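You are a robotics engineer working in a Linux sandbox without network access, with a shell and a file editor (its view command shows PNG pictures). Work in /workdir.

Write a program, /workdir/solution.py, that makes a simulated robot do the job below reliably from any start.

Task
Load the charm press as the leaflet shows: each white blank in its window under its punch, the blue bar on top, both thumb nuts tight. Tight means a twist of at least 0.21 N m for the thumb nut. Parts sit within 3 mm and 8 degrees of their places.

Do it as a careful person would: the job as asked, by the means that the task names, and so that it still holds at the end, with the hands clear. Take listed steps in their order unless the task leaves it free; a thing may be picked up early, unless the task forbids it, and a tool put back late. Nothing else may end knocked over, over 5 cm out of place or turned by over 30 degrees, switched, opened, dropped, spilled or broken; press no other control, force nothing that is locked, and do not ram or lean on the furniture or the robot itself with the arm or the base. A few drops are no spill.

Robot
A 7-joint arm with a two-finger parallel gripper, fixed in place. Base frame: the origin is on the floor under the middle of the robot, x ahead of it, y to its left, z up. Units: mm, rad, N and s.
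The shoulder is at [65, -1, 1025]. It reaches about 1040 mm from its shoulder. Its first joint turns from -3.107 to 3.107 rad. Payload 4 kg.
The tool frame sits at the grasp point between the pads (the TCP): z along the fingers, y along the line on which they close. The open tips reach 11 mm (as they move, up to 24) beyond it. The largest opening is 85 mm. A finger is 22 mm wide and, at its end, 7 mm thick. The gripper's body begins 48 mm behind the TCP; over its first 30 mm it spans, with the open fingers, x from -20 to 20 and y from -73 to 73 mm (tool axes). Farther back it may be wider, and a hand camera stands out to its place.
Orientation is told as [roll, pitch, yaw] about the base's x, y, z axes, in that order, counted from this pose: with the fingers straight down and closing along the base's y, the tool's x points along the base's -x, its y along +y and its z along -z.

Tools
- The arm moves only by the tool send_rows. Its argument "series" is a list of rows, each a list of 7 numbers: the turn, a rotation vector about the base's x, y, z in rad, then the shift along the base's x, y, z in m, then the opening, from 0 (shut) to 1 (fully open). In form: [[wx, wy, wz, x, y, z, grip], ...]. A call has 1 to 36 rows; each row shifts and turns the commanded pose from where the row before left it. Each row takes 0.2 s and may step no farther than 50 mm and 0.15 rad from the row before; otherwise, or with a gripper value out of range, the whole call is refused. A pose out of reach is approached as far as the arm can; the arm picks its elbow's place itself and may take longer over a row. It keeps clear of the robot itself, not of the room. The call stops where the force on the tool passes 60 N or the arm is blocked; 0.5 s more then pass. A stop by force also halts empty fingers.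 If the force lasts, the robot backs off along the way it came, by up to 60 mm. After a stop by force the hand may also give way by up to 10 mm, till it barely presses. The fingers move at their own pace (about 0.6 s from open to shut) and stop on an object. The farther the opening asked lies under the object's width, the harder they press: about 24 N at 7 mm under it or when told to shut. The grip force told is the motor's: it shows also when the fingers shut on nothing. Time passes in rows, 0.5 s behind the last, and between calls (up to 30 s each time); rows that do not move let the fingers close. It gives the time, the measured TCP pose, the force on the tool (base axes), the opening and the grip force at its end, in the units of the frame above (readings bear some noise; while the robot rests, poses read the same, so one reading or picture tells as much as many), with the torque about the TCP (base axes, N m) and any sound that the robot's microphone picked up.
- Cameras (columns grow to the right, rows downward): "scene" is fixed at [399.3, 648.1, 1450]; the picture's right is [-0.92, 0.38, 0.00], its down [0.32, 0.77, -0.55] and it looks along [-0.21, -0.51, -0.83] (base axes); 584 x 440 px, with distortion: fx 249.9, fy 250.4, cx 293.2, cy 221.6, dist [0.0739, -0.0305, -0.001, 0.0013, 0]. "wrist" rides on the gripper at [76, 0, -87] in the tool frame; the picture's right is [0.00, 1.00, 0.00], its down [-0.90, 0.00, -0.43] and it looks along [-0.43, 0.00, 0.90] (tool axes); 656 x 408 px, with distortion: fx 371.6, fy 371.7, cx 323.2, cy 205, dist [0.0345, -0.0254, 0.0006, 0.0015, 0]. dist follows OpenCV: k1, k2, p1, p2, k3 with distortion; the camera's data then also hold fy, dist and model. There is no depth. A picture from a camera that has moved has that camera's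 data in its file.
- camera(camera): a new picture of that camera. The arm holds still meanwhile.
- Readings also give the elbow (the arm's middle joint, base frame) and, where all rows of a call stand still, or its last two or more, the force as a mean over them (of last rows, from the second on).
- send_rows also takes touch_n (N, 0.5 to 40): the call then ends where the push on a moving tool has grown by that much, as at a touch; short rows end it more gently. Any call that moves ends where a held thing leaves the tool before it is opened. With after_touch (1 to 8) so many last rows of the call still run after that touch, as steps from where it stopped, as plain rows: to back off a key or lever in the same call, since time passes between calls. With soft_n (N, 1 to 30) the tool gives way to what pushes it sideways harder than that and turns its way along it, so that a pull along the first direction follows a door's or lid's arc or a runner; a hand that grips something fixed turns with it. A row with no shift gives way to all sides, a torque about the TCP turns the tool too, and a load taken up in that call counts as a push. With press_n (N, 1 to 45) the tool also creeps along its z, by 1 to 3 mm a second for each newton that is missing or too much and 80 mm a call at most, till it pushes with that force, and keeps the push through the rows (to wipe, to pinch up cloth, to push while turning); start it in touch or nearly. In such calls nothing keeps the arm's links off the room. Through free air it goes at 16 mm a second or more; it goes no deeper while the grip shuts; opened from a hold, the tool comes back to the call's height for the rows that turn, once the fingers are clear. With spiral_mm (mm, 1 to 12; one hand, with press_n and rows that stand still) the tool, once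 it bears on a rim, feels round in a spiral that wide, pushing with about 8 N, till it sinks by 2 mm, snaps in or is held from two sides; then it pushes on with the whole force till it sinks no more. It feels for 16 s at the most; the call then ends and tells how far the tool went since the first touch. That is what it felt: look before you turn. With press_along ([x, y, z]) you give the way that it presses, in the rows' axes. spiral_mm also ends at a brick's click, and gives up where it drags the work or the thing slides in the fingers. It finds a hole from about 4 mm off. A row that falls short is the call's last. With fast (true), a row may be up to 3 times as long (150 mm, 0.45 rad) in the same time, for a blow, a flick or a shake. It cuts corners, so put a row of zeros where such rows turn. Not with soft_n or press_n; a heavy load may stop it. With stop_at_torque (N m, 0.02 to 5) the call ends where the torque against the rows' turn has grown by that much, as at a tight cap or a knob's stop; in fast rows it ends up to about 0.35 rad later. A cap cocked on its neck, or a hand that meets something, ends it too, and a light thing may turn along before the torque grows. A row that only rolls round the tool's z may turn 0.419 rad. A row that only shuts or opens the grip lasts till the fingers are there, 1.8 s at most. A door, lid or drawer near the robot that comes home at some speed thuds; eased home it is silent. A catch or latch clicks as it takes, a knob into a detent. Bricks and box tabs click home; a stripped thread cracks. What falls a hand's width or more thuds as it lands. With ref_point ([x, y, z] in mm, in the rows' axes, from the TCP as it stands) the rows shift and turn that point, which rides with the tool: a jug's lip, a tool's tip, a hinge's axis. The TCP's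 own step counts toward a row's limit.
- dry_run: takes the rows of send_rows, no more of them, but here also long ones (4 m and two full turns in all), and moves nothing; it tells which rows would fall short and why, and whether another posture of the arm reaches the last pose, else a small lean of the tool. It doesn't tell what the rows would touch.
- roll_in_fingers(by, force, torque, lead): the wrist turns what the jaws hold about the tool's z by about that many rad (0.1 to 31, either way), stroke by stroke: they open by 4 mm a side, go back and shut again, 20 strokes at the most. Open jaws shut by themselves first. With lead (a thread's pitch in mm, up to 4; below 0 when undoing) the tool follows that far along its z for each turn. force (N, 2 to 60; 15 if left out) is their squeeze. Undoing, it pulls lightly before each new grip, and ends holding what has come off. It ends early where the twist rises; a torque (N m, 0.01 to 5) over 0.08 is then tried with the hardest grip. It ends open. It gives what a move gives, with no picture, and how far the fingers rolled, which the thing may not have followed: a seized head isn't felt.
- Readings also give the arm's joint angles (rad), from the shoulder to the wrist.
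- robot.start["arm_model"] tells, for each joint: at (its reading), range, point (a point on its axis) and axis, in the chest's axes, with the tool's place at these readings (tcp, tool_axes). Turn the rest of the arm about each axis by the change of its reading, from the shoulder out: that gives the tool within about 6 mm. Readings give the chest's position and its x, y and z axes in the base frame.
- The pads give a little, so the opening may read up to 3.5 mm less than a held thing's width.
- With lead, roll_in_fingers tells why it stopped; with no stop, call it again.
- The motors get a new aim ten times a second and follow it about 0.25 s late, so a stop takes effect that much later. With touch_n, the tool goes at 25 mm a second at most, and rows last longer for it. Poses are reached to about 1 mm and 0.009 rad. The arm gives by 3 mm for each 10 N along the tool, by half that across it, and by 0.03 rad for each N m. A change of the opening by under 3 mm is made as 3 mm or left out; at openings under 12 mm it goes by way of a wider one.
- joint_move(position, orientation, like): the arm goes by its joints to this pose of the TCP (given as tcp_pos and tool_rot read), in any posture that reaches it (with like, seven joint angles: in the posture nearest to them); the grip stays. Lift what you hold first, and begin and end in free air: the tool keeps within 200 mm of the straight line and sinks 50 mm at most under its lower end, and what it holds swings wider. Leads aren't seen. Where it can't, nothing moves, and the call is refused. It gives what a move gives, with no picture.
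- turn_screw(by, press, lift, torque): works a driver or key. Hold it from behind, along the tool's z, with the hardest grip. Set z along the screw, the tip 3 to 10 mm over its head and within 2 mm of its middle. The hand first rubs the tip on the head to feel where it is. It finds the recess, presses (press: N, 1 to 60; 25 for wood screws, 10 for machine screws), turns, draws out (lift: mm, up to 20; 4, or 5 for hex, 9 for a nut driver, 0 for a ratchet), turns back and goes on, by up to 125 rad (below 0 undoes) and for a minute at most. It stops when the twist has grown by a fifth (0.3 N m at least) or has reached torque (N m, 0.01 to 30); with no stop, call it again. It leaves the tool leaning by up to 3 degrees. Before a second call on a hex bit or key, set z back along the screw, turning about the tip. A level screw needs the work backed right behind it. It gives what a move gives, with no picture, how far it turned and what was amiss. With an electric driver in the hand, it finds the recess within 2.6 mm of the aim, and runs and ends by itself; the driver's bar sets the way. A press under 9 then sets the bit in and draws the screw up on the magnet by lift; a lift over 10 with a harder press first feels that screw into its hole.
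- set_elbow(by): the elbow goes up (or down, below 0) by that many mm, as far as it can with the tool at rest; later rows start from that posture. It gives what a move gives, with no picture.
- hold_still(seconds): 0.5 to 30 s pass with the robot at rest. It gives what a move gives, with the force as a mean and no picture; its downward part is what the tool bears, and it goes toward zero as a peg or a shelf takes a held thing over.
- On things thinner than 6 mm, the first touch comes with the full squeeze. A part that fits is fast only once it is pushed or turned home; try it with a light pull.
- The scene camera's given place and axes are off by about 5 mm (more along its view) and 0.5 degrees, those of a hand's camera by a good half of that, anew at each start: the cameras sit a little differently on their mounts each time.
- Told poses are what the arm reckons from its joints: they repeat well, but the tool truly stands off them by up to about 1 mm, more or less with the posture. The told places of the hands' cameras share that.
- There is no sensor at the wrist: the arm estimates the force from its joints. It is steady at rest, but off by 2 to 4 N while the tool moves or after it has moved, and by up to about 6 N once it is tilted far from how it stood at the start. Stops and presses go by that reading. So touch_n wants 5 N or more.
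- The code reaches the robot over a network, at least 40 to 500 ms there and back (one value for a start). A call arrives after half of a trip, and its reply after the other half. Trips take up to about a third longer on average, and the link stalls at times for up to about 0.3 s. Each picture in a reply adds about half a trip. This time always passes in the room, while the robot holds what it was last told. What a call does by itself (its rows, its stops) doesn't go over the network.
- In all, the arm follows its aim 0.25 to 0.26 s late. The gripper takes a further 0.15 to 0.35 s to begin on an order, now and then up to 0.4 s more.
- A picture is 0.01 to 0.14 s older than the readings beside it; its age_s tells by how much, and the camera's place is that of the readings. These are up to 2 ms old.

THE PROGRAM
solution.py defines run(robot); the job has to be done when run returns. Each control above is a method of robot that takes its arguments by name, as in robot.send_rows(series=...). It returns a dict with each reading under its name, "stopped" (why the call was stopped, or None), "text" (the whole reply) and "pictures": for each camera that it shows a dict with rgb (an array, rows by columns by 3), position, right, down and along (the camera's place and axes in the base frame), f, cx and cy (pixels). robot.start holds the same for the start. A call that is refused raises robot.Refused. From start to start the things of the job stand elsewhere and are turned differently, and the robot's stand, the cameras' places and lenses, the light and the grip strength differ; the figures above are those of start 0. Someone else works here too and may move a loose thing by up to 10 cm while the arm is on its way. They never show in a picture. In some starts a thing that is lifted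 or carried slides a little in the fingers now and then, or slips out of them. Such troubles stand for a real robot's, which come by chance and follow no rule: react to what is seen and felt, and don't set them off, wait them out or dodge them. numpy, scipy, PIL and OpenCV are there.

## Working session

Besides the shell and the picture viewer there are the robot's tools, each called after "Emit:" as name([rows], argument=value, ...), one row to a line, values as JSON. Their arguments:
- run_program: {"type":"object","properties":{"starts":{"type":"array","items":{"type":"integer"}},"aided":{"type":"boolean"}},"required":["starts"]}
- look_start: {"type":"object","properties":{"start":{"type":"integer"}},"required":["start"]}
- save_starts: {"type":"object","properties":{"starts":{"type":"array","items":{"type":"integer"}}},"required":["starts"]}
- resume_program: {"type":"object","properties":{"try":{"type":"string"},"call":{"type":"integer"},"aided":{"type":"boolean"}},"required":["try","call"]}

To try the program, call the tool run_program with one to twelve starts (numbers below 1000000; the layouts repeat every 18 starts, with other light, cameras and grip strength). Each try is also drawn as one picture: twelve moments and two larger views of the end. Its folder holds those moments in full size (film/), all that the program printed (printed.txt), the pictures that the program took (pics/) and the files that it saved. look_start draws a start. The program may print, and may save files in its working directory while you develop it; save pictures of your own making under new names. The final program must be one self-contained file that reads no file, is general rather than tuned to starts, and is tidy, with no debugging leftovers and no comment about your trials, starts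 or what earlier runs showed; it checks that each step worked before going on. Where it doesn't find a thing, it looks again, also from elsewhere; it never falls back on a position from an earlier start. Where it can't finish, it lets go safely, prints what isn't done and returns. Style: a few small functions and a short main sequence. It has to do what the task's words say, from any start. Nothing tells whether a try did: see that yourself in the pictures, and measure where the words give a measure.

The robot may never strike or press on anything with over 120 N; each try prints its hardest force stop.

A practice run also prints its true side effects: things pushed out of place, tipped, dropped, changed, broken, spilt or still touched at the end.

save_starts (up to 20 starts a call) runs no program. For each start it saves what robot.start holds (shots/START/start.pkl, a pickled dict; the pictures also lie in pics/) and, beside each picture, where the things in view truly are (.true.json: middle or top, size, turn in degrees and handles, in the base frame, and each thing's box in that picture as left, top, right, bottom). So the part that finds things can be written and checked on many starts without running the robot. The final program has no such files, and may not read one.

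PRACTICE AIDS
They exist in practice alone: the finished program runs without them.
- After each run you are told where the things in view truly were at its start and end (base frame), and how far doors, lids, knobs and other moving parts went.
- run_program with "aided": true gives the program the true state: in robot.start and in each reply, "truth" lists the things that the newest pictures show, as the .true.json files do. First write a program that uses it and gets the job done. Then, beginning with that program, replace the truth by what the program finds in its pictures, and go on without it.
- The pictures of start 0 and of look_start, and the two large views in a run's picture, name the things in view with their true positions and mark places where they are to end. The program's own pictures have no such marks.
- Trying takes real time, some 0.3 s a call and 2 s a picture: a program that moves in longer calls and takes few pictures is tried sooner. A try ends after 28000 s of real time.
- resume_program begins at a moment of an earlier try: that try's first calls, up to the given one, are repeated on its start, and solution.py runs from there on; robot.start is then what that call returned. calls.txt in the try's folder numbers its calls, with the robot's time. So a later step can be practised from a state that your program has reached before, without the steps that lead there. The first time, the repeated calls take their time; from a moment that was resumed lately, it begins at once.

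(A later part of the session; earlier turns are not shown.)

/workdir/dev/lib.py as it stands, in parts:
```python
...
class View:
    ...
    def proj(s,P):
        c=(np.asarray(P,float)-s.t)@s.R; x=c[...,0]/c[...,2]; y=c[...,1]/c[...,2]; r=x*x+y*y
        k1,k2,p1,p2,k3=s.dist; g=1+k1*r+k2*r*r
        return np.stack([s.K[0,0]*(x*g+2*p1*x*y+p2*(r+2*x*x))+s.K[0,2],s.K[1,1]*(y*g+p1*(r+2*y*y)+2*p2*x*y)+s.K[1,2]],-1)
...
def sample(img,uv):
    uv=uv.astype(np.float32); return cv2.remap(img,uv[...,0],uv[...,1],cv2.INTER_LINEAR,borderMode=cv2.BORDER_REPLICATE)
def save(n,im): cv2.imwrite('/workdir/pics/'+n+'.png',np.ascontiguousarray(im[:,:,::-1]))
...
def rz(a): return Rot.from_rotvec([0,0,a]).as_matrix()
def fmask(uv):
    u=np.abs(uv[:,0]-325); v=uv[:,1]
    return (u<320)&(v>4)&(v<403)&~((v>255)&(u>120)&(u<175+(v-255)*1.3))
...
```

Emit:
run_program(starts=[0,1,2,3,5,6,7,8], aided=true)

```text
start 0: the program ran to its end; ended at 61 s after 39 calls; force stops 0; side effects: none; picture: runs/006_start0/film.png
truly, at the start (base frame, mm): anvil pad middle [576.0, 518.0, 741.0], turned 170.0 degrees; die plate middle [719.0, 295.0, 742.0], turned 98.0 degrees; heart blank middle [453.0, 486.0, 739.0], turned -124.0 degrees; heart punch middle [574.0, -103.0, 746.0], turned 42.0 degrees; bear blank middle [438.0, 194.0, 739.0], turned -77.0 degrees; bear punch middle [592.0, 11.0, 746.0], turned -51.0 degrees; star blank middle [617.0, 353.0, 739.0], turned -57.0 degrees; star punch middle [460.0, 76.0, 746.0], turned -176.0 degrees; clamp bar middle [665.0, -38.0, 741.0], turned -86.0 degrees; thumb nut middle [482.0, -37.0, 742.0], turned -138.0 degrees; thumb nut middle [544.0, 139.0, 742.0], turned -104.0 degrees
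truly, at the end (base frame, mm): anvil pad middle [576.0, 518.0, 741.0], turned 170.0 degrees; die plate middle [719.0, 295.0, 742.0], turned 98.0 degrees; heart blank middle [453.0, 486.0, 739.0], turned -124.0 degrees; bear blank middle [438.0, 194.0, 739.0], turned -77.0 degrees; star blank middle [617.0, 353.0, 739.0], turned -57.0 degrees; star punch middle [460.0, 76.0, 746.0], turned -176.0 degrees; thumb nut middle [544.0, 139.0, 742.0], turned -104.0 degrees; party hat middle [608.0, 635.0, 753.0], turned -90.0 degrees; bear ear middle [503.0, 635.0, 745.0], turned -90.0 degrees; bear ear middle [503.0, 700.0, 745.0], turned -90.0 degrees; bear head middle [623.0, 745.0, 761.0], turned -90.0 degrees; bow collar middle [503.0, 780.0, 740.0], turned -90.0 degrees
[617.26898906 215.71414273]
home 7.2 [0.475, 0.412, 0.021, 1.321, -0.012, 1.41, -0.456] [487.5, 215.4, 1049.9]
[0.775, 1.121, 0.141, 0.576, -0.143, 1.243, -0.867]

start 1: the program ran to its end; ended at 64 s after 43 calls; force stops 0; side effects: none; picture: runs/006_start1/film.png
truly, at the start (base frame, mm): anvil pad middle [708.0, 279.0, 741.0], turned -97.0 degrees; die plate middle [788.0, 79.0, 742.0], turned -66.0 degrees; heart blank middle [529.0, 14.0, 739.0], turned -125.0 degrees; heart punch middle [804.0, -69.0, 746.0], turned -178.0 degrees; bear blank middle [520.0, 274.0, 739.0], turned -3.0 degrees; bear punch middle [531.0, -82.0, 746.0], turned 166.0 degrees; star blank middle [589.0, 102.0, 739.0], turned -59.0 degrees; star punch middle [544.0, -190.0, 746.0], turned 166.0 degrees; clamp bar middle [760.0, -191.0, 741.0], turned -163.0 degrees; thumb nut middle [635.0, -275.0, 742.0], turned -98.0 degrees; thumb nut middle [594.0, 0.0, 742.0], turned 100.0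 degrees; bear ear middle [553.0, 485.0, 745.0], turned -90.0 degrees
truly, at the end (base frame, mm): anvil pad middle [708.0, 279.0, 741.0], turned -97.0 degrees; die plate middle [788.0, 79.0, 742.0], turned -66.0 degrees; heart blank middle [529.0, 14.0, 739.0], turned -125.0 degrees; heart punch middle [804.0, -69.0, 746.0], turned -178.0 degrees; bear blank middle [520.0, 274.0, 739.0], turned -3.0 degrees; bear punch middle [531.0, -82.0, 746.0], turned 166.0 degrees; star blank middle [589.0, 102.0, 739.0], turned -59.0 degrees; star punch middle [544.0, -190.0, 746.0], turned 166.0 degrees; clamp bar middle [760.0, -191.0, 741.0], turned -163.0 degrees; thumb nut middle [635.0, -275.0, 742.0], turned -98.0 degrees; thumb nut middle [594.0, 0.0, 742.0], turned 100.0 degrees; party hat middle [658.0, 485.0, 753.0], turned -90.0 degrees; bear ear middle [553.0, 485.0, 745.0], turned -90.0 degrees; bear ear middle [553.0, 550.0, 745.0], turned -90.0 degrees; leaflet middle [995.0, 8.0, 868.0], turned -86.0 degrees
[665.62766618  64.91571101]
home 7.5 [0.136, 0.415, 0.005, 1.316, -0.002, 1.41, -0.131] [535.9, 65.1, 1049.7]
[0.429, 1.1, 0.293, 0.62, -0.264, 1.449, -1.95]

start 2: the program ran to its end; ended at 86 s after 43 calls; force stops 0; side effects: none; picture: runs/006_start2/film.png
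truly, at the start (base frame, mm): anvil pad middle [584.0, 442.0, 741.0], turned -6.0 degrees; die plate middle [649.0, 241.0, 742.0], turned -83.0 degrees; heart blank middle [434.0, 412.0, 739.0], turned -2.0 degrees; heart punch middle [469.0, 123.0, 746.0], turned -167.0 degrees; bear blank middle [502.0, 48.0, 739.0], turned 149.0 degrees; bear punch middle [449.0, 205.0, 746.0], turned -123.0 degrees; star blank middle [467.0, 280.0, 739.0], turned -120.0 degrees; star punch middle [523.0, -80.0, 746.0], turned -44.0 degrees; clamp bar middle [674.0, 14.0, 741.0], turned 113.0 degrees; thumb nut middle [410.0, -62.0, 742.0], turned 50.0 degrees; thumb nut middle [634.0, -128.0, 742.0], turned 110.0 degrees; bear ear middle [453.0, 635.0, 745.0], turned -90.0 degrees
truly, at the end (base frame, mm): anvil pad middle [584.0, 442.0, 741.0], turned -6.0 degrees; die plate middle [649.0, 241.0, 742.0], turned -83.0 degrees; heart blank middle [434.0, 412.0, 739.0], turned -2.0 degrees; heart punch middle [469.0, 123.0, 746.0], turned -167.0 degrees; bear blank middle [502.0, 48.0, 739.0], turned 149.0 degrees; bear punch middle [449.0, 205.0, 746.0], turned -123.0 degrees; star blank middle [467.0, 280.0, 739.0], turned -120.0 degrees; star punch middle [523.0, -80.0, 746.0], turned -44.0 degrees; clamp bar middle [674.0, 14.0, 741.0], turned 113.0 degrees; thumb nut middle [410.0, -62.0, 742.0], turned 50.0 degrees; thumb nut middle [634.0, -128.0, 742.0], turned 110.0 degrees; party hat middle [558.0, 635.0, 753.0], turned -90.0 degrees; bear ear middle [453.0, 635.0, 745.0], turned -90.0 degrees; bear ear middle [453.0, 700.0, 745.0], turned -90.0 degrees; bear head middle [573.0, 745.0, 761.0], turned -90.0 degrees; leaflet middle [856.0, 274.0, 868.0], turned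 -94.0 degrees
[561.57593797 206.79636514]
home 9.0 [0.504, 0.283, 0.002, 1.51, -0.003, 1.346, -0.503] [431.5, 206.7, 1049.9]
[0.592, 1.04, -0.447, 0.813, 0.389, 1.349, 2.115]

start 3: the program ran to its end; ended at 62 s after 41 calls; force stops 0; side effects: none; picture: runs/006_start3/film.png
truly, at the start (base frame, mm): anvil pad middle [530.0, 437.0, 741.0], turned 49.0 degrees; die plate middle [695.0, 256.0, 742.0], turned -81.0 degrees; heart blank middle [461.0, 205.0, 739.0], turned -146.0 degrees; heart punch middle [573.0, -84.0, 746.0], turned 113.0 degrees; bear blank middle [539.0, 192.0, 739.0], turned -45.0 degrees; bear punch middle [523.0, 40.0, 746.0], turned -135.0 degrees; star blank middle [536.0, 272.0, 739.0], turned -102.0 degrees; star punch middle [505.0, 123.0, 746.0], turned 100.0 degrees; clamp bar middle [745.0, 15.0, 741.0], turned -90.0 degrees; thumb nut middle [572.0, -236.0, 742.0], turned -177.0 degrees; thumb nut middle [585.0, -145.0, 742.0], turned 78.0 degrees
truly, at the end (base frame, mm): anvil pad middle [530.0, 437.0, 741.0], turned 49.0 degrees; die plate middle [695.0, 256.0, 742.0], turned -81.0 degrees; heart blank middle [461.0, 205.0, 739.0], turned -146.0 degrees; heart punch middle [573.0, -84.0, 746.0], turned 113.0 degrees; bear blank middle [539.0, 192.0, 739.0], turned -45.0 degrees; bear punch middle [523.0, 40.0, 746.0], turned -135.0 degrees; star blank middle [536.0, 272.0, 739.0], turned -102.0 degrees; star punch middle [505.0, 123.0, 746.0], turned 100.0 degrees; clamp bar middle [745.0, 15.0, 741.0], turned -90.0 degrees; thumb nut middle [572.0, -236.0, 742.0], turned -177.0 degrees; thumb nut middle [585.0, -145.0, 742.0], turned 78.0 degrees; party hat middle [608.0, 585.0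, 753.0], turned -90.0 degrees; bear ear middle [503.0, 585.0, 745.0], turned -90.0 degrees; bear ear middle [503.0, 650.0, 745.0], turned -90.0 degrees; bear head middle [623.0, 695.0, 761.0], turned -90.0 degrees; bow collar middle [504.0, 730.0, 740.0], turned -90.0 degrees
[624.87613734 158.00923758]
home 8.9 [0.325, 0.374, -0.03, 1.381, 0.007, 1.386, -0.349] [494.4, 158.4, 1049.9]
[0.71, 1.086, -0.143, 0.649, 0.127, 1.415, 0.058]

start 5: the program ran to its end; ended at 70 s after 43 calls; force stops 0; side effects: none; picture: runs/006_start5/film.png
truly, at the start (base frame, mm): anvil pad middle [656.0, 360.0, 741.0], turned 124.0 degrees; die plate middle [738.0, 162.0, 742.0], turned 89.0 degrees; heart blank middle [548.0, 484.0, 739.0], turned -71.0 degrees; heart punch middle [546.0, -120.0, 746.0], turned -74.0 degrees; bear blank middle [514.0, 335.0, 739.0], turned 179.0 degrees; bear punch middle [542.0, -262.0, 746.0], turned -1.0 degrees; star blank middle [533.0, 251.0, 739.0], turned -91.0 degrees; star punch middle [645.0, -89.0, 746.0], turned -129.0 degrees; clamp bar middle [548.0, 66.0, 741.0], turned -59.0 degrees; thumb nut middle [773.0, 2.0, 742.0], turned 163.0 degrees; thumb nut middle [738.0, -157.0, 742.0], turned 25.0 degrees
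truly, at the end (base frame, mm): anvil pad middle [656.0, 360.0, 741.0], turned 124.0 degrees; die plate middle [738.0, 162.0, 742.0], turned 89.0 degrees; heart blank middle [548.0, 484.0, 739.0], turned -71.0 degrees; heart punch middle [546.0, -120.0, 746.0], turned -74.0 degrees; bear blank middle [514.0, 335.0, 739.0], turned 179.0 degrees; bear punch middle [542.0, -262.0, 746.0], turned -1.0 degrees; star blank middle [533.0, 251.0, 739.0], turned -91.0 degrees; star punch middle [645.0, -89.0, 746.0], turned -129.0 degrees; clamp bar middle [548.0, 66.0, 741.0], turned -59.0 degrees; thumb nut middle [773.0, 2.0, 742.0], turned 163.0 degrees; thumb nut middle [738.0, -157.0, 742.0], turned 25.0 degrees; bear ear middle [553.0, 535.0, 745.0], turned -90.0 degrees; bear ear middle [553.0, 600.0, 745.0], turned -90.0 degrees; party hat middle [658.0, 535.0, 753.0], turned -90.0 degrees; bear head middle [673.0, 645.0, 761.0], turned -90.0 degrees; bow collar middle [554.0, 680.0, 740.0], turned -90.0 degrees
[665.25179564 120.22945109]
home 8.7 [0.232, 0.44, -0.021, 1.278, 0.007, 1.424, -0.251] [534.8, 120.3, 1049.9]
short [713.00023605   1.83169772 875.        ] [-3.43829863e+00  2.08141108e-04 -7.42023050e-02] time_s: 53.3
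tcp_pos: [715.1, -1.0, 873.5]
tool_rot: [-0.023, 0.072, 2.843]
ft_force: [1.4, 1.0, -0.1]
moment: [-0.15, 0.14, -0.19]
width: 85.1
finger_force: 0.0
joint angles: [0.003, 0.916, 0.019, 0.976, -0.017, 1.176, -0.283]
elbow: [394.0, -4.2, 1280.8]
joints allow a turn about the tool's z of: [3.142, -3.665]
chest position: [0.0, -0.1, 1024.8]
chest axes: [[1.0, 0.0, 0.0], [0.0, 1.0, 0.0], [0.0, 0.0, 1.0]]
[0.84, 1.096, 0.225, 0.611, -0.199, 1.443, -1.95]

start 6: the program ran to its end; ended at 68 s after 43 calls; force stops 0; side effects: none; picture: runs/006_start6/film.png
truly, at the start (base frame, mm): anvil pad middle [617.0, 506.0, 741.0], turned -119.0 degrees; die plate middle [628.0, 300.0, 742.0], turned -83.0 degrees; heart blank middle [442.0, 464.0, 739.0], turned 94.0 degrees; heart punch middle [469.0, 19.0, 746.0], turned 72.0 degrees; bear blank middle [344.0, 438.0, 739.0], turned -7.0 degrees; bear punch middle [420.0, 242.0, 746.0], turned -94.0 degrees; star blank middle [522.0, 407.0, 739.0], turned -96.0 degrees; star punch middle [385.0, 143.0, 746.0], turned -106.0 degrees; clamp bar middle [614.0, -13.0, 741.0], turned -91.0 degrees; thumb nut middle [359.0, 254.0, 742.0], turned 0.0 degrees; thumb nut middle [430.0, -136.0, 742.0], turned 145.0 degrees
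truly, at the end (base frame, mm): anvil pad middle [617.0, 506.0, 741.0], turned -119.0 degrees; die plate middle [628.0, 300.0, 742.0], turned -83.0 degrees; heart blank middle [442.0, 464.0, 739.0], turned 94.0 degrees; heart punch middle [469.0, 19.0, 746.0], turned 72.0 degrees; bear blank middle [344.0, 438.0, 739.0], turned -7.0 degrees; bear punch middle [420.0, 242.0, 746.0], turned -94.0 degrees; star blank middle [522.0, 407.0, 739.0], turned -96.0 degrees; star punch middle [385.0, 143.0, 746.0], turned -106.0 degrees; clamp bar middle [614.0, -13.0, 741.0], turned -91.0 degrees; thumb nut middle [359.0, 254.0, 742.0], turned 0.0 degrees; thumb nut middle [430.0, -136.0, 742.0], turned 145.0 degrees; party hat middle [508.0, 685.0, 753.0], turned -90.0 degrees; bear ear middle [403.0, 685.0, 745.0], turned -90.0 degrees; leaflet middle [822.0, 208.0, 868.0], turned -85.0 degrees; bear ear middle [403.0, 750.0, 745.0], turned -90.0 degrees
[520.03130506 262.23422238]
home 10.0 [0.661, 0.279, -0.012, 1.517, 0.007, 1.347, -0.674] [389.5, 262.5, 1049.9]
[0.998, 0.977, 0.716, 1.002, -0.62, 1.267, -2.463]

start 7: the program ran to its end; ended at 88 s after 45 calls; force stops 0; side effects: none; picture: runs/006_start7/film.png
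truly, at the start (base frame, mm): anvil pad middle [506.0, 387.0, 741.0], turned 89.0 degrees; die plate middle [632.0, 412.0, 742.0], turned 98.0 degrees; heart blank middle [448.0, 548.0, 739.0], turned 111.0 degrees; heart punch middle [530.0, -107.0, 746.0], turned -109.0 degrees; bear blank middle [395.0, 254.0, 739.0], turned -129.0 degrees; bear punch middle [450.0, 175.0, 746.0], turned -116.0 degrees; star blank middle [474.0, 245.0, 739.0], turned -78.0 degrees; star punch middle [644.0, -144.0, 746.0], turned 145.0 degrees; clamp bar middle [702.0, 171.0, 741.0], turned -90.0 degrees; thumb nut middle [415.0, 31.0, 742.0], turned -20.0 degrees; thumb nut middle [632.0, -26.0, 742.0], turned -124.0 degrees
truly, at the end (base frame, mm): anvil pad middle [506.0, 387.0, 741.0], turned 89.0 degrees; die plate middle [632.0, 412.0, 742.0], turned 98.0 degrees; heart blank middle [448.0, 548.0, 739.0], turned 111.0 degrees; heart punch middle [530.0, -107.0, 746.0], turned -109.0 degrees; bear blank middle [395.0, 254.0, 739.0], turned -129.0 degrees; bear punch middle [450.0, 175.0, 746.0], turned -116.0 degrees; star blank middle [474.0, 245.0, 739.0], turned -78.0 degrees; star punch middle [644.0, -144.0, 746.0], turned 145.0 degrees; thumb nut middle [632.0, -26.0, 742.0], turned -124.0 degrees; bear ear middle [453.0, 635.0, 745.0], turned -90.0 degrees; party hat middle [558.0, 635.0, 753.0], turned -90.0 degrees; bear ear middle [453.0, 700.0, 745.0], turned -90.0 degrees; bear head middle [573.0, 745.0, 761.0], turned -90.0 degrees; bow collar middle [454.0, 780.0, 740.0], turned -90.0 degrees; round plinth middle [568.0, 910.0, 787.0], turned -90.0 degrees
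[556.762913   209.67027215]
home 9.8 [0.49, 0.284, -0.031, 1.508, 0.007, 1.354, -0.52] [427.1, 209.4, 1050.0]
short [632. -26. 865.] [-5.30580093 -0.         -0.        ] time_s: 50.7
tcp_pos: [632.3, -29.5, 865.7]
tool_rot: [0.002, 0.0, 0.978]
ft_force: [0.4, 0.2, 0.1]
moment: [-0.1, 0.0, -0.07]
width: 85.2
finger_force: 0.0
joint angles: [0.344, 0.883, 0.803, 1.302, -0.634, 1.215, -1.676]
elbow: [371.0, 103.0, 1288.1]
joints allow a turn about the tool's z of: [1.571, -5.76]
chest position: [-0.0, -0.1, 1024.8]
chest axes: [[1.0, 0.0, 0.0], [0.0, 1.0, 0.0], [0.0, 0.0, 1.0]]
[1.101, 1.063, 0.469, 0.733, -0.41, 1.408, -1.991]

start 8: the program ran to its end; ended at 58 s after 37 calls; force stops 0; side effects: none; picture: runs/006_start8/film.png
truly, at the start (base frame, mm): anvil pad middle [553.0, 391.0, 741.0], turned 152.0 degrees; die plate middle [550.0, 285.0, 742.0], turned 176.0 degrees; heart blank middle [353.0, 367.0, 739.0], turned -100.0 degrees; heart punch middle [442.0, -47.0, 746.0], turned 152.0 degrees; bear blank middle [362.0, 296.0, 739.0], turned -103.0 degrees; bear punch middle [390.0, 115.0, 746.0], turned -147.0 degrees; star blank middle [447.0, 214.0, 739.0], turned -90.0 degrees; star punch middle [347.0, -56.0, 746.0], turned -59.0 degrees; clamp bar middle [554.0, -223.0, 741.0], turned -100.0 degrees; thumb nut middle [480.0, -196.0, 742.0], turned 163.0 degrees; thumb nut middle [424.0, -184.0, 742.0], turned -116.0 degrees; bear ear middle [403.0, 535.0, 745.0], turned -90.0 degrees; party hat middle [508.0, 535.0, 753.0], turned -90.0 degrees
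truly, at the end (base frame, mm): anvil pad middle [553.0, 391.0, 741.0], turned 152.0 degrees; die plate middle [550.0, 285.0, 742.0], turned 176.0 degrees; heart blank middle [353.0, 367.0, 739.0], turned -100.0 degrees; heart punch middle [442.0, -47.0, 746.0], turned 152.0 degrees; bear blank middle [362.0, 296.0, 739.0], turned -103.0 degrees; bear punch middle [390.0, 115.0, 746.0], turned -147.0 degrees; star blank middle [447.0, 214.0, 739.0], turned -90.0 degrees; star punch middle [347.0, -56.0, 746.0], turned -59.0 degrees; clamp bar middle [554.0, -223.0, 741.0], turned -100.0 degrees; thumb nut middle [480.0, -196.0, 742.0], turned 163.0 degrees; thumb nut middle [424.0, -184.0, 742.0], turned -116.0 degrees; party hat middle [508.0, 535.0, 753.0], turned -90.0 degrees; bear ear middle [403.0, 535.0, 745.0], turned -90.0 degrees; bear ear middle [403.0, 600.0, 745.0], turned -90.0 degrees; bear head middle [523.0, 645.0, 761.0], turned -90.0 degrees; bow collar middle [404.0, 680.0, 740.0], turned -90.0 degrees
[512.54611012  95.61847948]
home 8.6 [0.141, 0.084, -0.157, 1.761, 0.014, 1.295, -0.297] [382.6, 96.0, 1049.9]
[0.534, 0.923, -0.44, 1.073, 0.367, 1.222, 1.705]
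```

Emit:
run_program(starts=[10,11,12,13,14,15,16,17], aided=true)

```text
start 10: the program ran to its end; ended at 64 s after 43 calls; force stops 0; side effects: none; picture: runs/007_start10/film.png
truly, at the start (base frame, mm): anvil pad middle [496.0, 464.0, 741.0], turned 80.0 degrees; die plate middle [627.0, 352.0, 742.0], turned 86.0 degrees; heart blank middle [368.0, 430.0, 739.0], turned -136.0 degrees; heart punch middle [446.0, 146.0, 746.0], turned -67.0 degrees; bear blank middle [340.0, 244.0, 739.0], turned 71.0 degrees; bear punch middle [366.0, 80.0, 746.0], turned -16.0 degrees; star blank middle [459.0, 311.0, 739.0], turned -109.0 degrees; star punch middle [424.0, -7.0, 746.0], turned 176.0 degrees; clamp bar middle [597.0, 28.0, 741.0], turned -112.0 degrees; thumb nut middle [634.0, -121.0, 742.0], turned -154.0 degrees; thumb nut middle [503.0, -55.0, 742.0], turned -102.0 degrees; bear ear middle [403.0, 585.0, 745.0], turned -90.0 degrees; bear ear middle [403.0, 650.0, 745.0], turned -90.0 degrees
truly, at the end (base frame, mm): anvil pad middle [496.0, 464.0, 741.0], turned 80.0 degrees; die plate middle [627.0, 352.0, 742.0], turned 86.0 degrees; heart blank middle [368.0, 430.0, 739.0], turned -136.0 degrees; heart punch middle [446.0, 146.0, 746.0], turned -67.0 degrees; bear blank middle [340.0, 244.0, 739.0], turned 71.0 degrees; bear punch middle [366.0, 80.0, 746.0], turned -16.0 degrees; star blank middle [459.0, 311.0, 739.0], turned -109.0 degrees; star punch middle [424.0, -7.0, 746.0], turned 176.0 degrees; clamp bar middle [597.0, 28.0, 741.0], turned -112.0 degrees; thumb nut middle [634.0, -121.0, 742.0], turned -154.0 degrees; thumb nut middle [503.0, -55.0, 742.0], turned -102.0 degrees; party hat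 middle [508.0, 585.0, 753.0], turned -90.0 degrees; bear ear middle [403.0, 585.0, 745.0], turned -90.0 degrees; bear ear middle [403.0, 650.0, 745.0], turned -90.0 degrees
[516.26458167 161.49958392]
home 7.5 [0.37, 0.147, -0.101, 1.688, 0.016, 1.307, -0.475] [386.0, 161.4, 1049.8]
[0.815, 1.04, -0.089, 0.742, 0.079, 1.365, 0.52]

start 11: the program ran to its end; ended at 71 s after 47 calls; force stops 0; side effects: none; picture: runs/007_start11/film.png
truly, at the start (base frame, mm): anvil pad middle [619.0, 327.0, 741.0], turned -83.0 degrees; die plate middle [723.0, 250.0, 742.0], turned -84.0 degrees; heart blank middle [527.0, 416.0, 739.0], turned -29.0 degrees; heart punch middle [775.0, -105.0, 746.0], turned 170.0 degrees; bear blank middle [480.0, 346.0, 739.0], turned -153.0 degrees; bear punch middle [513.0, -115.0, 746.0], turned -146.0 degrees; star blank middle [527.0, 193.0, 739.0], turned -92.0 degrees; star punch middle [467.0, 11.0, 746.0], turned -59.0 degrees; clamp bar middle [698.0, 19.0, 741.0], turned 85.0 degrees; thumb nut middle [722.0, -222.0, 742.0], turned -150.0 degrees; thumb nut middle [692.0, -166.0, 742.0], turned -136.0 degrees; bear ear middle [503.0, 535.0, 745.0], turned -90.0 degrees
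truly, at the end (base frame, mm): anvil pad middle [619.0, 327.0, 741.0], turned -83.0 degrees; die plate middle [723.0, 250.0, 742.0], turned -84.0 degrees; heart blank middle [527.0, 416.0, 739.0], turned -29.0 degrees; bear blank middle [480.0, 346.0, 739.0], turned -153.0 degrees; bear punch middle [513.0, -115.0, 746.0], turned -146.0 degrees; star blank middle [527.0, 193.0, 739.0], turned -92.0 degrees; star punch middle [467.0, 11.0, 746.0], turned -59.0 degrees; clamp bar middle [698.0, 19.0, 741.0], turned 85.0 degrees; bear ear middle [503.0, 535.0, 745.0], turned -90.0 degrees; party hat middle [608.0, 535.0, 753.0], turned -90.0 degrees; bear ear middle [503.0, 600.0, 745.0], turned -90.0 degrees; bow collar middle [504.0, 680.0, 740.0], turned -90.0 degrees; leaflet middle [889.0, 215.0, 868.0], turned -87.0 degrees
[615.34472191 124.08997949]
home 8.4 [0.298, 0.328, 0.03, 1.447, -0.014, 1.37, -0.265] [485.0, 123.6, 1049.7]
short [623.87477374 287.29815393 865.        ] [-4.59021593  0.         -0.        ] time_s: 64.1
tcp_pos: [624.1, 283.6, 864.2]
tool_rot: [0.0, 0.004, 1.693]
ft_force: [3.1, 0.2, -0.1]
moment: [-0.1, 0.6, 0.13]
width: 85.0
finger_force: 0.0
joint angles: [0.634, 0.939, 0.408, 1.0, -0.34, 1.262, -1.724]
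elbow: [337.9, 197.2, 1270.8]
joints allow a turn about the tool's z of: [1.571, -5.411]
chest position: [-0.2, -0.2, 1024.6]
chest axes: [[1.0, 0.0, 0.0], [0.0, 1.0, 0.0], [0.0, 0.0, 1.0]]
[0.806, 0.909, 0.185, 1.018, -0.157, 1.23, -1.148]

start 12: the program ran to its end; ended at 81 s after 43 calls; force stops 0; side effects: none; picture: runs/007_start12/film.png
truly, at the start (base frame, mm): anvil pad middle [651.0, 443.0, 741.0], turned -13.0 degrees; die plate middle [675.0, 314.0, 742.0], turned -172.0 degrees; heart blank middle [508.0, 34.0, 739.0], turned -5.0 degrees; heart punch middle [613.0, -128.0, 746.0], turned 133.0 degrees; bear blank middle [520.0, 283.0, 739.0], turned 148.0 degrees; bear punch middle [473.0, -230.0, 746.0], turned -111.0 degrees; star blank middle [490.0, 205.0, 739.0], turned -75.0 degrees; star punch middle [513.0, -62.0, 746.0], turned 83.0 degrees; clamp bar middle [756.0, 0.0, 741.0], turned -89.0 degrees; thumb nut middle [502.0, -158.0, 742.0], turned -174.0 degrees; thumb nut middle [729.0, 153.0, 742.0], turned -68.0 degrees; bear ear middle [503.0, 535.0, 745.0], turned -90.0 degrees; bear ear middle [503.0, 600.0, 745.0], turned -90.0 degrees; party hat middle [608.0, 535.0, 753.0], turned -90.0 degrees
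truly, at the end (base frame, mm): anvil pad middle [651.0, 443.0, 741.0], turned -13.0 degrees; die plate middle [675.0, 314.0, 742.0], turned -172.0 degrees; heart blank middle [508.0, 34.0, 739.0], turned -5.0 degrees; bear blank middle [520.0, 283.0, 739.0], turned 148.0 degrees; bear punch middle [473.0, -230.0, 746.0], turned -111.0 degrees; star blank middle [490.0, 205.0, 739.0], turned -75.0 degrees; star punch middle [513.0, -62.0, 746.0], turned 83.0 degrees; clamp bar middle [756.0, 0.0, 741.0], turned -89.0 degrees; thumb nut middle [502.0, -158.0, 742.0], turned -174.0 degrees; thumb nut middle [729.0, 153.0, 742.0], turned -68.0 degrees; party hat middle [608.0, 535.0, 753.0], turned -90.0 degrees; bear ear middle [503.0, 535.0, 745.0], turned -90.0 degrees; bear head middle [623.0, 645.0, 761.0], turned -90.0 degrees; bear ear middle [503.0, 600.0, 745.0], turned -90.0 degrees; leaflet middle [911.0, 133.0, 868.0], turned -90.0 degrees; leaflet middle [877.0, 810.0, 868.0], turned -90.0 degrees
[605.66306257 111.47632687]
home 8.4 [0.288, 0.297, 0.037, 1.492, -0.01, 1.353, -0.251] [475.7, 112.0, 1049.7]
short [490. 205. 865.] [-4.45058959  0.         -0.        ] time_s: 65.5
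tcp_pos: [489.6, 201.7, 866.2]
tool_rot: [0.0, -0.001, 1.831]
ft_force: [-0.6, -0.2, -0.9]
moment: [0.09, -0.06, -0.03]
width: 85.2
finger_force: 0.1
joint angles: [0.714, 0.606, 0.426, 1.689, -0.304, 0.913, -1.477]
elbow: [246.9, 153.1, 1369.1]
joints allow a turn about the tool's z of: [2.269, -5.76]
chest position: [-0.1, 0.0, 1024.9]
chest axes: [[1.0, 0.0, 0.0001], [0.0, 1.0, 0.0], [-0.0001, 0.0, 1.0]]
[0.559, 1.164, -0.569, 0.552, 0.532, 1.426, 2.07]

start 13: the program ran to its end; ended at 61 s after 43 calls; force stops 0; side effects: none; picture: runs/007_start13/film.png
truly, at the start (base frame, mm): anvil pad middle [499.0, 471.0, 741.0], turned 30.0 degrees; die plate middle [737.0, 314.0, 742.0], turned -89.0 degrees; heart blank middle [615.0, 452.0, 739.0], turned 3.0 degrees; heart punch middle [455.0, 256.0, 746.0], turned 7.0 degrees; bear blank middle [499.0, 199.0, 739.0], turned -12.0 degrees; bear punch middle [641.0, -137.0, 746.0], turned -87.0 degrees; star blank middle [520.0, 364.0, 739.0], turned -87.0 degrees; star punch middle [434.0, 55.0, 746.0], turned 36.0 degrees; clamp bar middle [676.0, 7.0, 741.0], turned -57.0 degrees; thumb nut middle [517.0, -29.0, 742.0], turned 133.0 degrees; thumb nut middle [693.0, 143.0, 742.0], turned -174.0 degrees
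truly, at the end (base frame, mm): anvil pad middle [499.0, 471.0, 741.0], turned 30.0 degrees; die plate middle [737.0, 314.0, 742.0], turned -89.0 degrees; heart blank middle [615.0, 452.0, 739.0], turned 3.0 degrees; heart punch middle [455.0, 256.0, 746.0], turned 7.0 degrees; bear blank middle [499.0, 199.0, 739.0], turned -12.0 degrees; bear punch middle [641.0, -137.0, 746.0], turned -87.0 degrees; star blank middle [520.0, 364.0, 739.0], turned -87.0 degrees; star punch middle [434.0, 55.0, 746.0], turned 36.0 degrees; clamp bar middle [676.0, 7.0, 741.0], turned -57.0 degrees; thumb nut middle [517.0, -29.0, 742.0], turned 133.0 degrees; thumb nut middle [693.0, 143.0, 742.0], turned -174.0 degrees; bear ear middle [503.0, 685.0, 745.0], turned -90.0 degrees; party hat middle [608.0, 685.0, 753.0], turned -90.0 degrees; bear head middle [623.0, 795.0, 761.0], turned -90.0 degrees
[610.25017764 268.05315928]
home 7.0 [0.7, 0.464, 0.225, 1.246, -0.099, 1.445, -0.487] [480.5, 268.2, 1049.7]
short [681.87149918 328.74849121 875.        ] [-1.55334303  0.09955006 -0.214635  ] time_s: 48.9
tcp_pos: [679.6, 326.1, 876.3]
tool_rot: [0.213, 0.092, -1.543]
ft_force: [-0.9, -0.4, -2.9]
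moment: [0.03, -0.16, 0.02]
width: 85.1
finger_force: 0.0
joint angles: [0.403, 0.927, -0.206, 0.991, 0.215, 1.011, 0.986]
elbow: [370.9, 125.8, 1279.0]
joints allow a turn about the tool's z of: [4.538, -2.269]
chest position: [-0.1, -0.1, 1025.0]
chest axes: [[1.0, 0.0, 0.0], [0.0, 1.0, 0.0], [0.0, 0.0, 1.0]]
[0.782, 1.08, -0.077, 0.649, 0.073, 1.412, -0.305]

start 14: the program ran to its end; ended at 54 s after 39 calls; force stops 0; side effects: none; picture: runs/007_start14/film.png
truly, at the start (base frame, mm): anvil pad middle [602.0, 496.0, 741.0], turned -164.0 degrees; die plate middle [753.0, 235.0, 742.0], turned -79.0 degrees; heart blank middle [643.0, 380.0, 739.0], turned -151.0 degrees; heart punch middle [491.0, 201.0, 746.0], turned -145.0 degrees; bear blank middle [563.0, 384.0, 739.0], turned 38.0 degrees; bear punch middle [564.0, 195.0, 746.0], turned -45.0 degrees; star blank middle [569.0, 305.0, 739.0], turned -107.0 degrees; star punch middle [506.0, 34.0, 746.0], turned 18.0 degrees; clamp bar middle [697.0, -120.0, 741.0], turned 28.0 degrees; thumb nut middle [604.0, -14.0, 742.0], turned -128.0 degrees; thumb nut middle [563.0, 110.0, 742.0], turned -66.0 degrees
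truly, at the end (base frame, mm): anvil pad middle [602.0, 496.0, 741.0], turned -164.0 degrees; die plate middle [753.0, 235.0, 742.0], turned -79.0 degrees; heart blank middle [643.0, 380.0, 739.0], turned -151.0 degrees; heart punch middle [491.0, 201.0, 746.0], turned -145.0 degrees; bear blank middle [563.0, 384.0, 739.0], turned 38.0 degrees; bear punch middle [564.0, 195.0, 746.0], turned -45.0 degrees; star blank middle [569.0, 305.0, 739.0], turned -107.0 degrees; star punch middle [506.0, 34.0, 746.0], turned 18.0 degrees; thumb nut middle [604.0, -14.0, 742.0], turned -128.0 degrees; thumb nut middle [563.0, 110.0, 742.0], turned -66.0 degrees; party hat middle [658.0, 585.0, 753.0], turned -90.0 degrees; bear ear middle [553.0, 585.0, 745.0], turned -90.0 degrees; bear ear middle [553.0, 650.0, 745.0], turned -90.0 degrees; bear head middle [673.0, 695.0, 761.0], turned -90.0 degrees; bow collar middle [554.0, 730.0, 740.0], turned -90.0 degrees; round plinth middle [668.0, 860.0, 787.0], turned -90.0 degrees
[664.37560313 158.89035175]
home 7.8 [0.431, 0.463, 0.185, 1.246, -0.08, 1.44, -0.26] [534.0, 158.9, 1050.1]
[0.705, 1.121, -0.019, 0.593, 0.007, 1.168, -0.429]

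start 15: the program ran to its end; ended at 59 s after 41 calls; force stops 0; side effects: none; picture: runs/007_start15/film.png
truly, at the start (base frame, mm): anvil pad middle [512.0, 379.0, 741.0], turned -86.0 degrees; die plate middle [602.0, 246.0, 742.0], turned -99.0 degrees; heart blank middle [421.0, 346.0, 739.0], turned -76.0 degrees; heart punch middle [408.0, -85.0, 746.0], turned -76.0 degrees; bear blank middle [461.0, 536.0, 739.0], turned 11.0 degrees; bear punch middle [434.0, 33.0, 746.0], turned 82.0 degrees; star blank middle [334.0, 243.0, 739.0], turned -89.0 degrees; star punch middle [421.0, 214.0, 746.0], turned -11.0 degrees; clamp bar middle [638.0, -88.0, 741.0], turned 82.0 degrees; thumb nut middle [358.0, 183.0, 742.0], turned 11.0 degrees; thumb nut middle [361.0, 95.0, 742.0], turned -156.0 degrees; leaflet middle [823.0, 50.0, 868.0], turned -96.0 degrees
truly, at the end (base frame, mm): anvil pad middle [512.0, 379.0, 741.0], turned -86.0 degrees; die plate middle [602.0, 246.0, 742.0], turned -99.0 degrees; heart blank middle [421.0, 346.0, 739.0], turned -76.0 degrees; heart punch middle [408.0, -85.0, 746.0], turned -76.0 degrees; bear blank middle [461.0, 536.0, 739.0], turned 11.0 degrees; bear punch middle [434.0, 33.0, 746.0], turned 82.0 degrees; star blank middle [334.0, 243.0, 739.0], turned -89.0 degrees; star punch middle [421.0, 214.0, 746.0], turned -11.0 degrees; clamp bar middle [638.0, -88.0, 741.0], turned 82.0 degrees; thumb nut middle [358.0, 183.0, 742.0], turned 11.0 degrees; thumb nut middle [361.0, 95.0, 742.0], turned -156.0 degrees; party hat middle [508.0, 585.0, 753.0], turned -90.0 degrees; bear ear middle [403.0, 585.0, 745.0], turned -90.0 degrees; bear ear middle [403.0, 650.0, 745.0],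 turned -90.0 degrees; bear head middle [523.0, 695.0, 761.0], turned -90.0 degrees; bow collar middle [404.0, 730.0, 740.0], turned -90.0 degrees
[504.67240985 186.94391345]
home 9.5 [0.34, 0.157, -0.227, 1.681, 0.04, 1.307, -0.576] [374.8, 186.7, 1049.7]
[1.016, 1.037, 0.276, 0.756, -0.236, 1.375, -0.63]

start 16: the program ran to its end; ended at 83 s after 45 calls; force stops 0; side effects: none; picture: runs/007_start16/film.png
truly, at the start (base frame, mm): anvil pad middle [538.0, 383.0, 741.0], turned 47.0 degrees; die plate middle [699.0, 334.0, 742.0], turned -106.0 degrees; heart blank middle [482.0, 501.0, 739.0], turned 176.0 degrees; heart punch middle [442.0, 9.0, 746.0], turned -173.0 degrees; bear blank middle [466.0, 169.0, 739.0], turned 169.0 degrees; bear punch middle [515.0, -34.0, 746.0], turned 41.0 degrees; star blank middle [409.0, 250.0, 739.0], turned -83.0 degrees; star punch middle [637.0, 37.0, 746.0], turned 56.0 degrees; clamp bar middle [710.0, 81.0, 741.0], turned -86.0 degrees; thumb nut middle [627.0, 135.0, 742.0], turned 143.0 degrees; thumb nut middle [419.0, -120.0, 742.0], turned 36.0 degrees
truly, at the end (base frame, mm): anvil pad middle [538.0, 383.0, 741.0], turned 47.0 degrees; die plate middle [699.0, 334.0, 742.0], turned -106.0 degrees; heart blank middle [482.0, 501.0, 739.0], turned 176.0 degrees; heart punch middle [442.0, 9.0, 746.0], turned -173.0 degrees; bear blank middle [466.0, 169.0, 739.0], turned 169.0 degrees; bear punch middle [515.0, -34.0, 746.0], turned 41.0 degrees; star blank middle [409.0, 250.0, 739.0], turned -83.0 degrees; clamp bar middle [710.0, 81.0, 741.0], turned -86.0 degrees; thumb nut middle [627.0, 135.0, 742.0], turned 143.0 degrees; thumb nut middle [419.0, -120.0, 742.0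], turned 36.0 degrees; bear ear middle [453.0, 585.0, 745.0], turned -90.0 degrees; party hat middle [558.0, 585.0, 753.0], turned -90.0 degrees; bear ear middle [453.0, 650.0, 745.0], turned -90.0 degrees; bear head middle [573.0, 695.0, 761.0], turned -90.0 degrees; bow collar middle [454.0, 730.0, 740.0], turned -90.0 degrees; round plinth middle [568.0, 860.0, 787.0], turned -90.0 degrees
[562.205226   158.90011193]
home 9.3 [0.278, 0.246, -0.159, 1.564, 0.04, 1.337, -0.44] [432.0, 158.5, 1050.1]
[0.96, 0.988, 0.262, 0.859, -0.225, 1.316, -0.829]

start 17: the program ran to its end; ended at 75 s after 43 calls; force stops 0; side effects: none; picture: runs/007_start17/film.png
truly, at the start (base frame, mm): anvil pad middle [507.0, 388.0, 741.0], turned -129.0 degrees; die plate middle [676.0, 221.0, 742.0], turned -78.0 degrees; heart blank middle [618.0, 452.0, 739.0], turned 135.0 degrees; heart punch middle [438.0, 140.0, 746.0], turned 62.0 degrees; bear blank middle [398.0, 333.0, 739.0], turned -68.0 degrees; bear punch middle [659.0, 57.0, 746.0], turned 138.0 degrees; star blank middle [421.0, 254.0, 739.0], turned -79.0 degrees; star punch middle [527.0, -165.0, 746.0], turned -152.0 degrees; clamp bar middle [647.0, -119.0, 741.0], turned 92.0 degrees; thumb nut middle [516.0, -61.0, 742.0], turned 23.0 degrees; thumb nut middle [370.0, 49.0, 742.0], turned 71.0 degrees
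truly, at the end (base frame, mm): anvil pad middle [507.0, 388.0, 741.0], turned -129.0 degrees; die plate middle [676.0, 221.0, 742.0], turned -78.0 degrees; heart blank middle [618.0, 452.0, 739.0], turned 135.0 degrees; heart punch middle [438.0, 140.0, 746.0], turned 62.0 degrees; bear blank middle [398.0, 333.0, 739.0], turned -68.0 degrees; bear punch middle [659.0, 57.0, 746.0], turned 138.0 degrees; star blank middle [421.0, 254.0, 739.0], turned -79.0 degrees; star punch middle [527.0, -165.0, 746.0], turned -152.0 degrees; clamp bar middle [647.0, -119.0, 741.0], turned 92.0 degrees; thumb nut middle [516.0, -61.0, 742.0], turned 23.0 degrees; thumb nut middle [370.0, 49.0, 742.0], turned 71.0 degrees; party hat middle [558.0, 585.0, 753.0], turned -90.0 degrees; leaflet middle [881.0, 112.0, 868.0], turned -91.0 degrees
[567.68009224 166.79778832]
home 9.0 [0.382, 0.26, -0.037, 1.541, 0.009, 1.342, -0.421] [437.8, 166.8, 1050.2]
[0.599, 1.131, -0.33, 0.572, 0.309, 1.379, 1.578]
```

```bash
cd /workdir/dev; cat >> lib.py <<'E'
import glob
def data(s): return pickle.load(open(glob.glob(f'/workdir/runs/00[567]_start{s}/views.pkl')[0],'rb'))
E
python3 -c "
from lib import *
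ims=[cv2.resize(data(s)[1]['pictures']['wrist']['rgb'],None,fx=.62,fy=.62,interpolation=cv2.INTER_AREA) for s in range(18)]
for i,m in enumerate(ims): cv2.putText(m,str(i),(5,20),0,.6,(0,255,255),2)
ims+=[ims[0]*0]*2
save('a',np.vstack([np.hstack(ims[i:i+4]) for i in range(0,20,4)]))
"
```

```text
(no output)
```

View /workdir/pics/a.png

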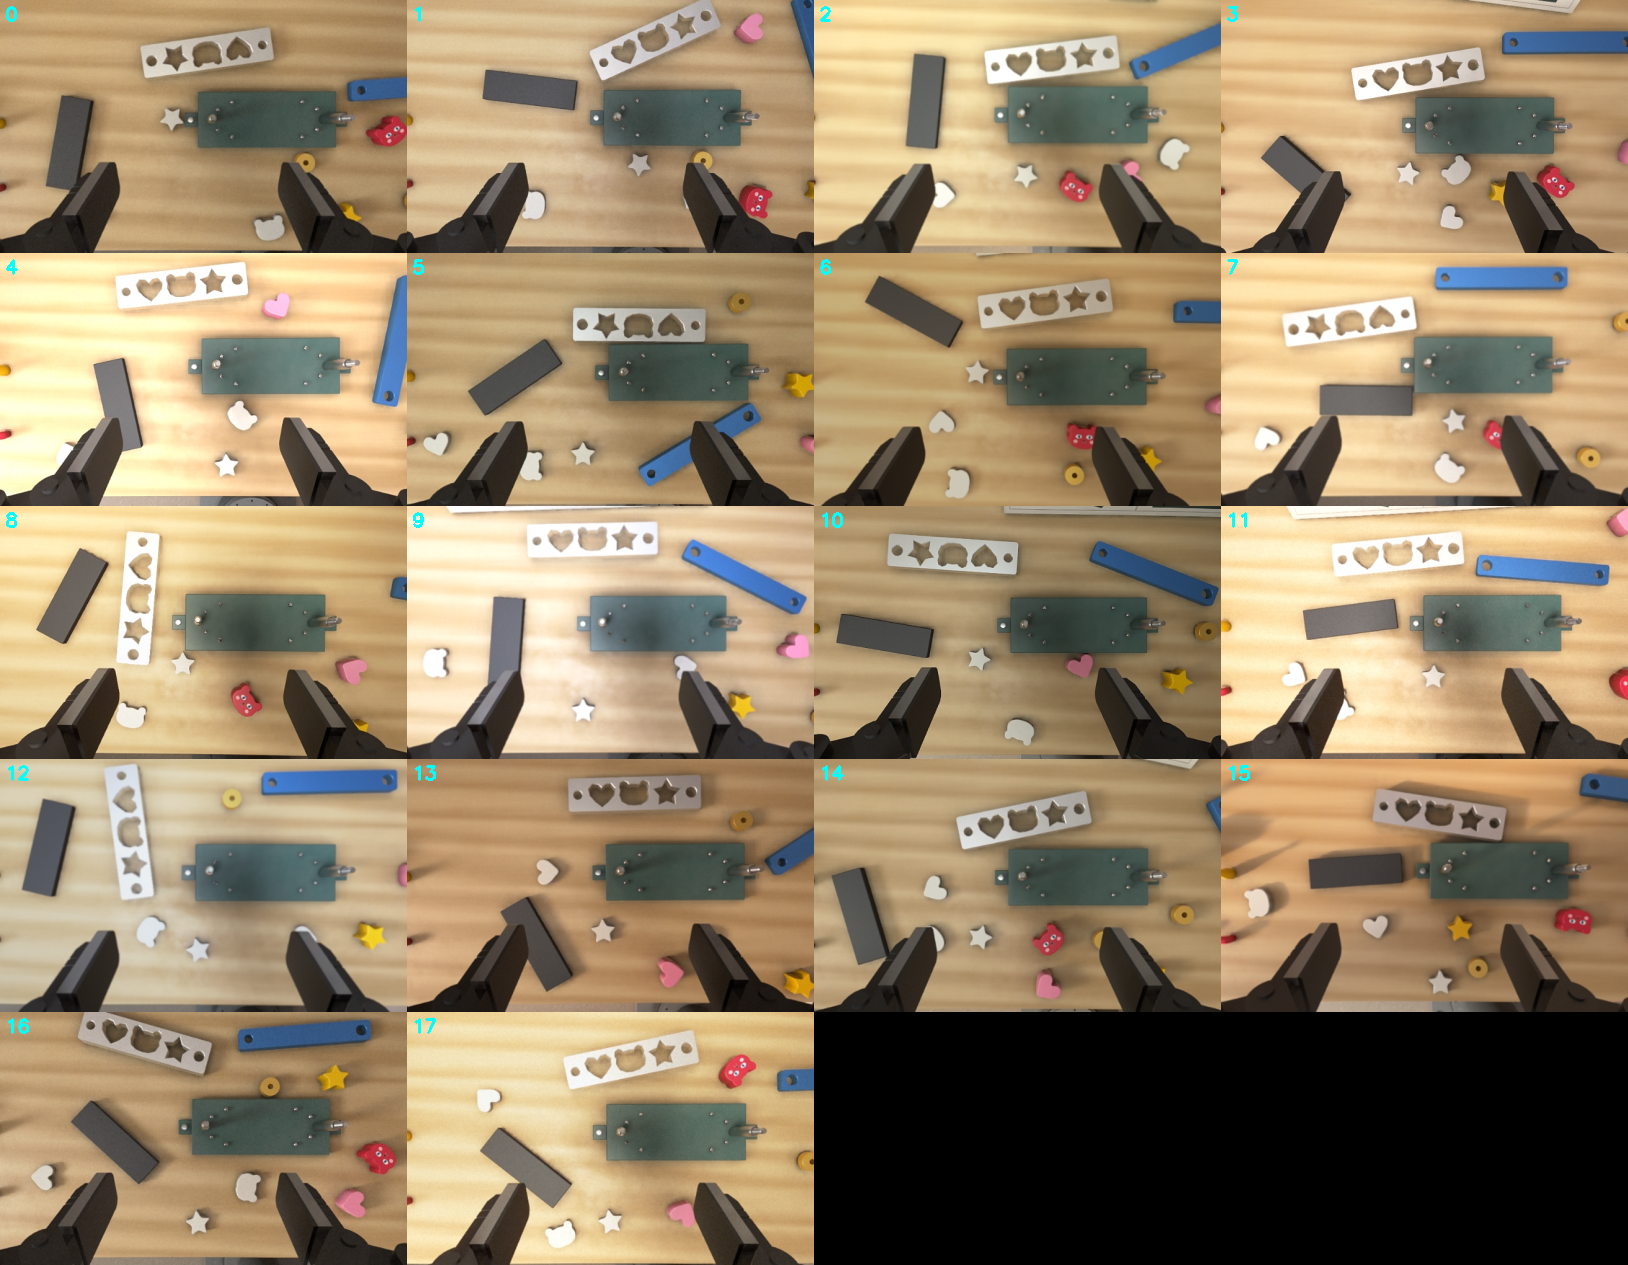

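```bash
cd /workdir/dev; cat > col.py <<'E'
from lib import *
import colorsys
C={'anvil pad':(0,0,0),'die plate':(120,120,120),'blank':(0,200,200),'heart punch':(255,100,255),'bear punch':(220,0,0),'star punch':(200,200,0),'clamp bar':(0,0,255),'thumb nut':(0,160,0),'wood':(230,150,80),'base':(0,90,70)}
im=np.full((900,1600,3),255,np.uint8)
def lc(x): x=np.log(x+4.); return np.stack([x[...,0]-x[...,1],x[...,2]-x[...,1],x[...,1]],-1)
pts={k:[] for k in C}
for s in range(18):
  for r in data(s):
    V=View(r['pictures']['wrist']); f=lc(cv2.GaussianBlur(V.img,(0,0),1))
    rgb=V.img; wood=(f[...,0]>.03)&(f[...,1]<-.1)&(rgb[...,1]>60); w=np.median(f[wood],0)
    for t in r['truth']:
        k='blank' if 'blank' in t['name'] else t['name']
        if k not in C: continue
        o={'die plate':[[76,0,0],[-76,0,0],[25,20,0],[-25,-20,0]],'thumb nut':[[9,0,0],[-9,0,0]],'bear punch':[[0,9,0],[8,-12,0]]}.get(k,[[0,0,0]])
        uv=V.proj(np.array(o)@rz(np.radians(t['yaw'])).T+[*t['centre'][:2],t['foot_top_z'][1]])
        ok=fmask(uv)&(uv[:,1]<250)
        pts[k]+=list(sample(f,uv[None])[0][ok]-w)
    g=f[10:250:40,10::40].reshape(-1,3); gw=wood[10:250:40,10::40].ravel(); pts['wood']+=list(g[gw][::3]-w)
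for k in ['wood']+list(C)[:8]:
    p=np.array(pts[k]); print(k,len(p),np.round(np.percentile(p,[1,10,50,90,99],axis=0).T,2).tolist())
    for a,b,l in p:
        cv2.circle(im,(int(400+a*300),int(500-b*300)),2,C[k],-1); cv2.circle(im,(int(1350+l*200),int(500-b*300)),2,C[k],-1)
save('a',cv2.resize(im,None,fx=.75,fy=.75,interpolation=cv2.INTER_AREA))
E
python3 col.py
```

```text
wood 8576 [[-0.12, -0.05, 0.0, 0.05, 0.11], [-0.29, -0.06, -0.0, 0.06, 0.2], [-0.7, -0.33, -0.0, 0.22, 0.41]]
anvil pad 67 [[-0.18, -0.17, -0.13, -0.06, 0.09], [0.04, 0.22, 0.27, 0.29, 0.37], [-1.68, -0.94, -0.69, -0.17, 0.36]]
die plate 386 [[-0.2, -0.17, -0.14, -0.08, 0.04], [-0.0, 0.2, 0.26, 0.31, 0.35], [-0.52, -0.08, 0.2, 0.47, 0.68]]
blank 182 [[-0.18, -0.16, -0.14, -0.09, 0.02], [-0.02, 0.19, 0.23, 0.27, 0.3], [-0.32, 0.1, 0.3, 0.43, 0.6]]
heart punch 70 [[-0.01, 0.09, 0.28, 0.39, 0.43], [-0.03, 0.37, 0.43, 0.47, 0.49], [-0.65, -0.38, -0.03, 0.19, 0.42]]
bear punch 128 [[-0.01, 0.6, 0.95, 1.16, 1.23], [-0.04, 0.34, 0.45, 0.54, 0.59], [-1.46, -1.2, -0.93, -0.44, 0.05]]
star punch 79 [[-0.28, -0.07, 0.06, 0.12, 0.16], [-2.69, -1.77, -1.09, -0.05, 0.21], [-0.39, -0.09, 0.17, 0.34, 0.65]]
clamp bar 88 [[-0.74, -0.72, -0.68, -0.61, 0.05], [-0.05, 0.52, 0.69, 0.72, 0.75], [-0.97, -0.6, -0.24, 0.13, 0.27]]
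thumb nut 293 [[-0.21, -0.15, 0.02, 0.1, 0.18], [-0.64, -0.47, -0.37, -0.01, 0.32], [-0.67, -0.25, 0.1, 0.53, 0.65]]
```

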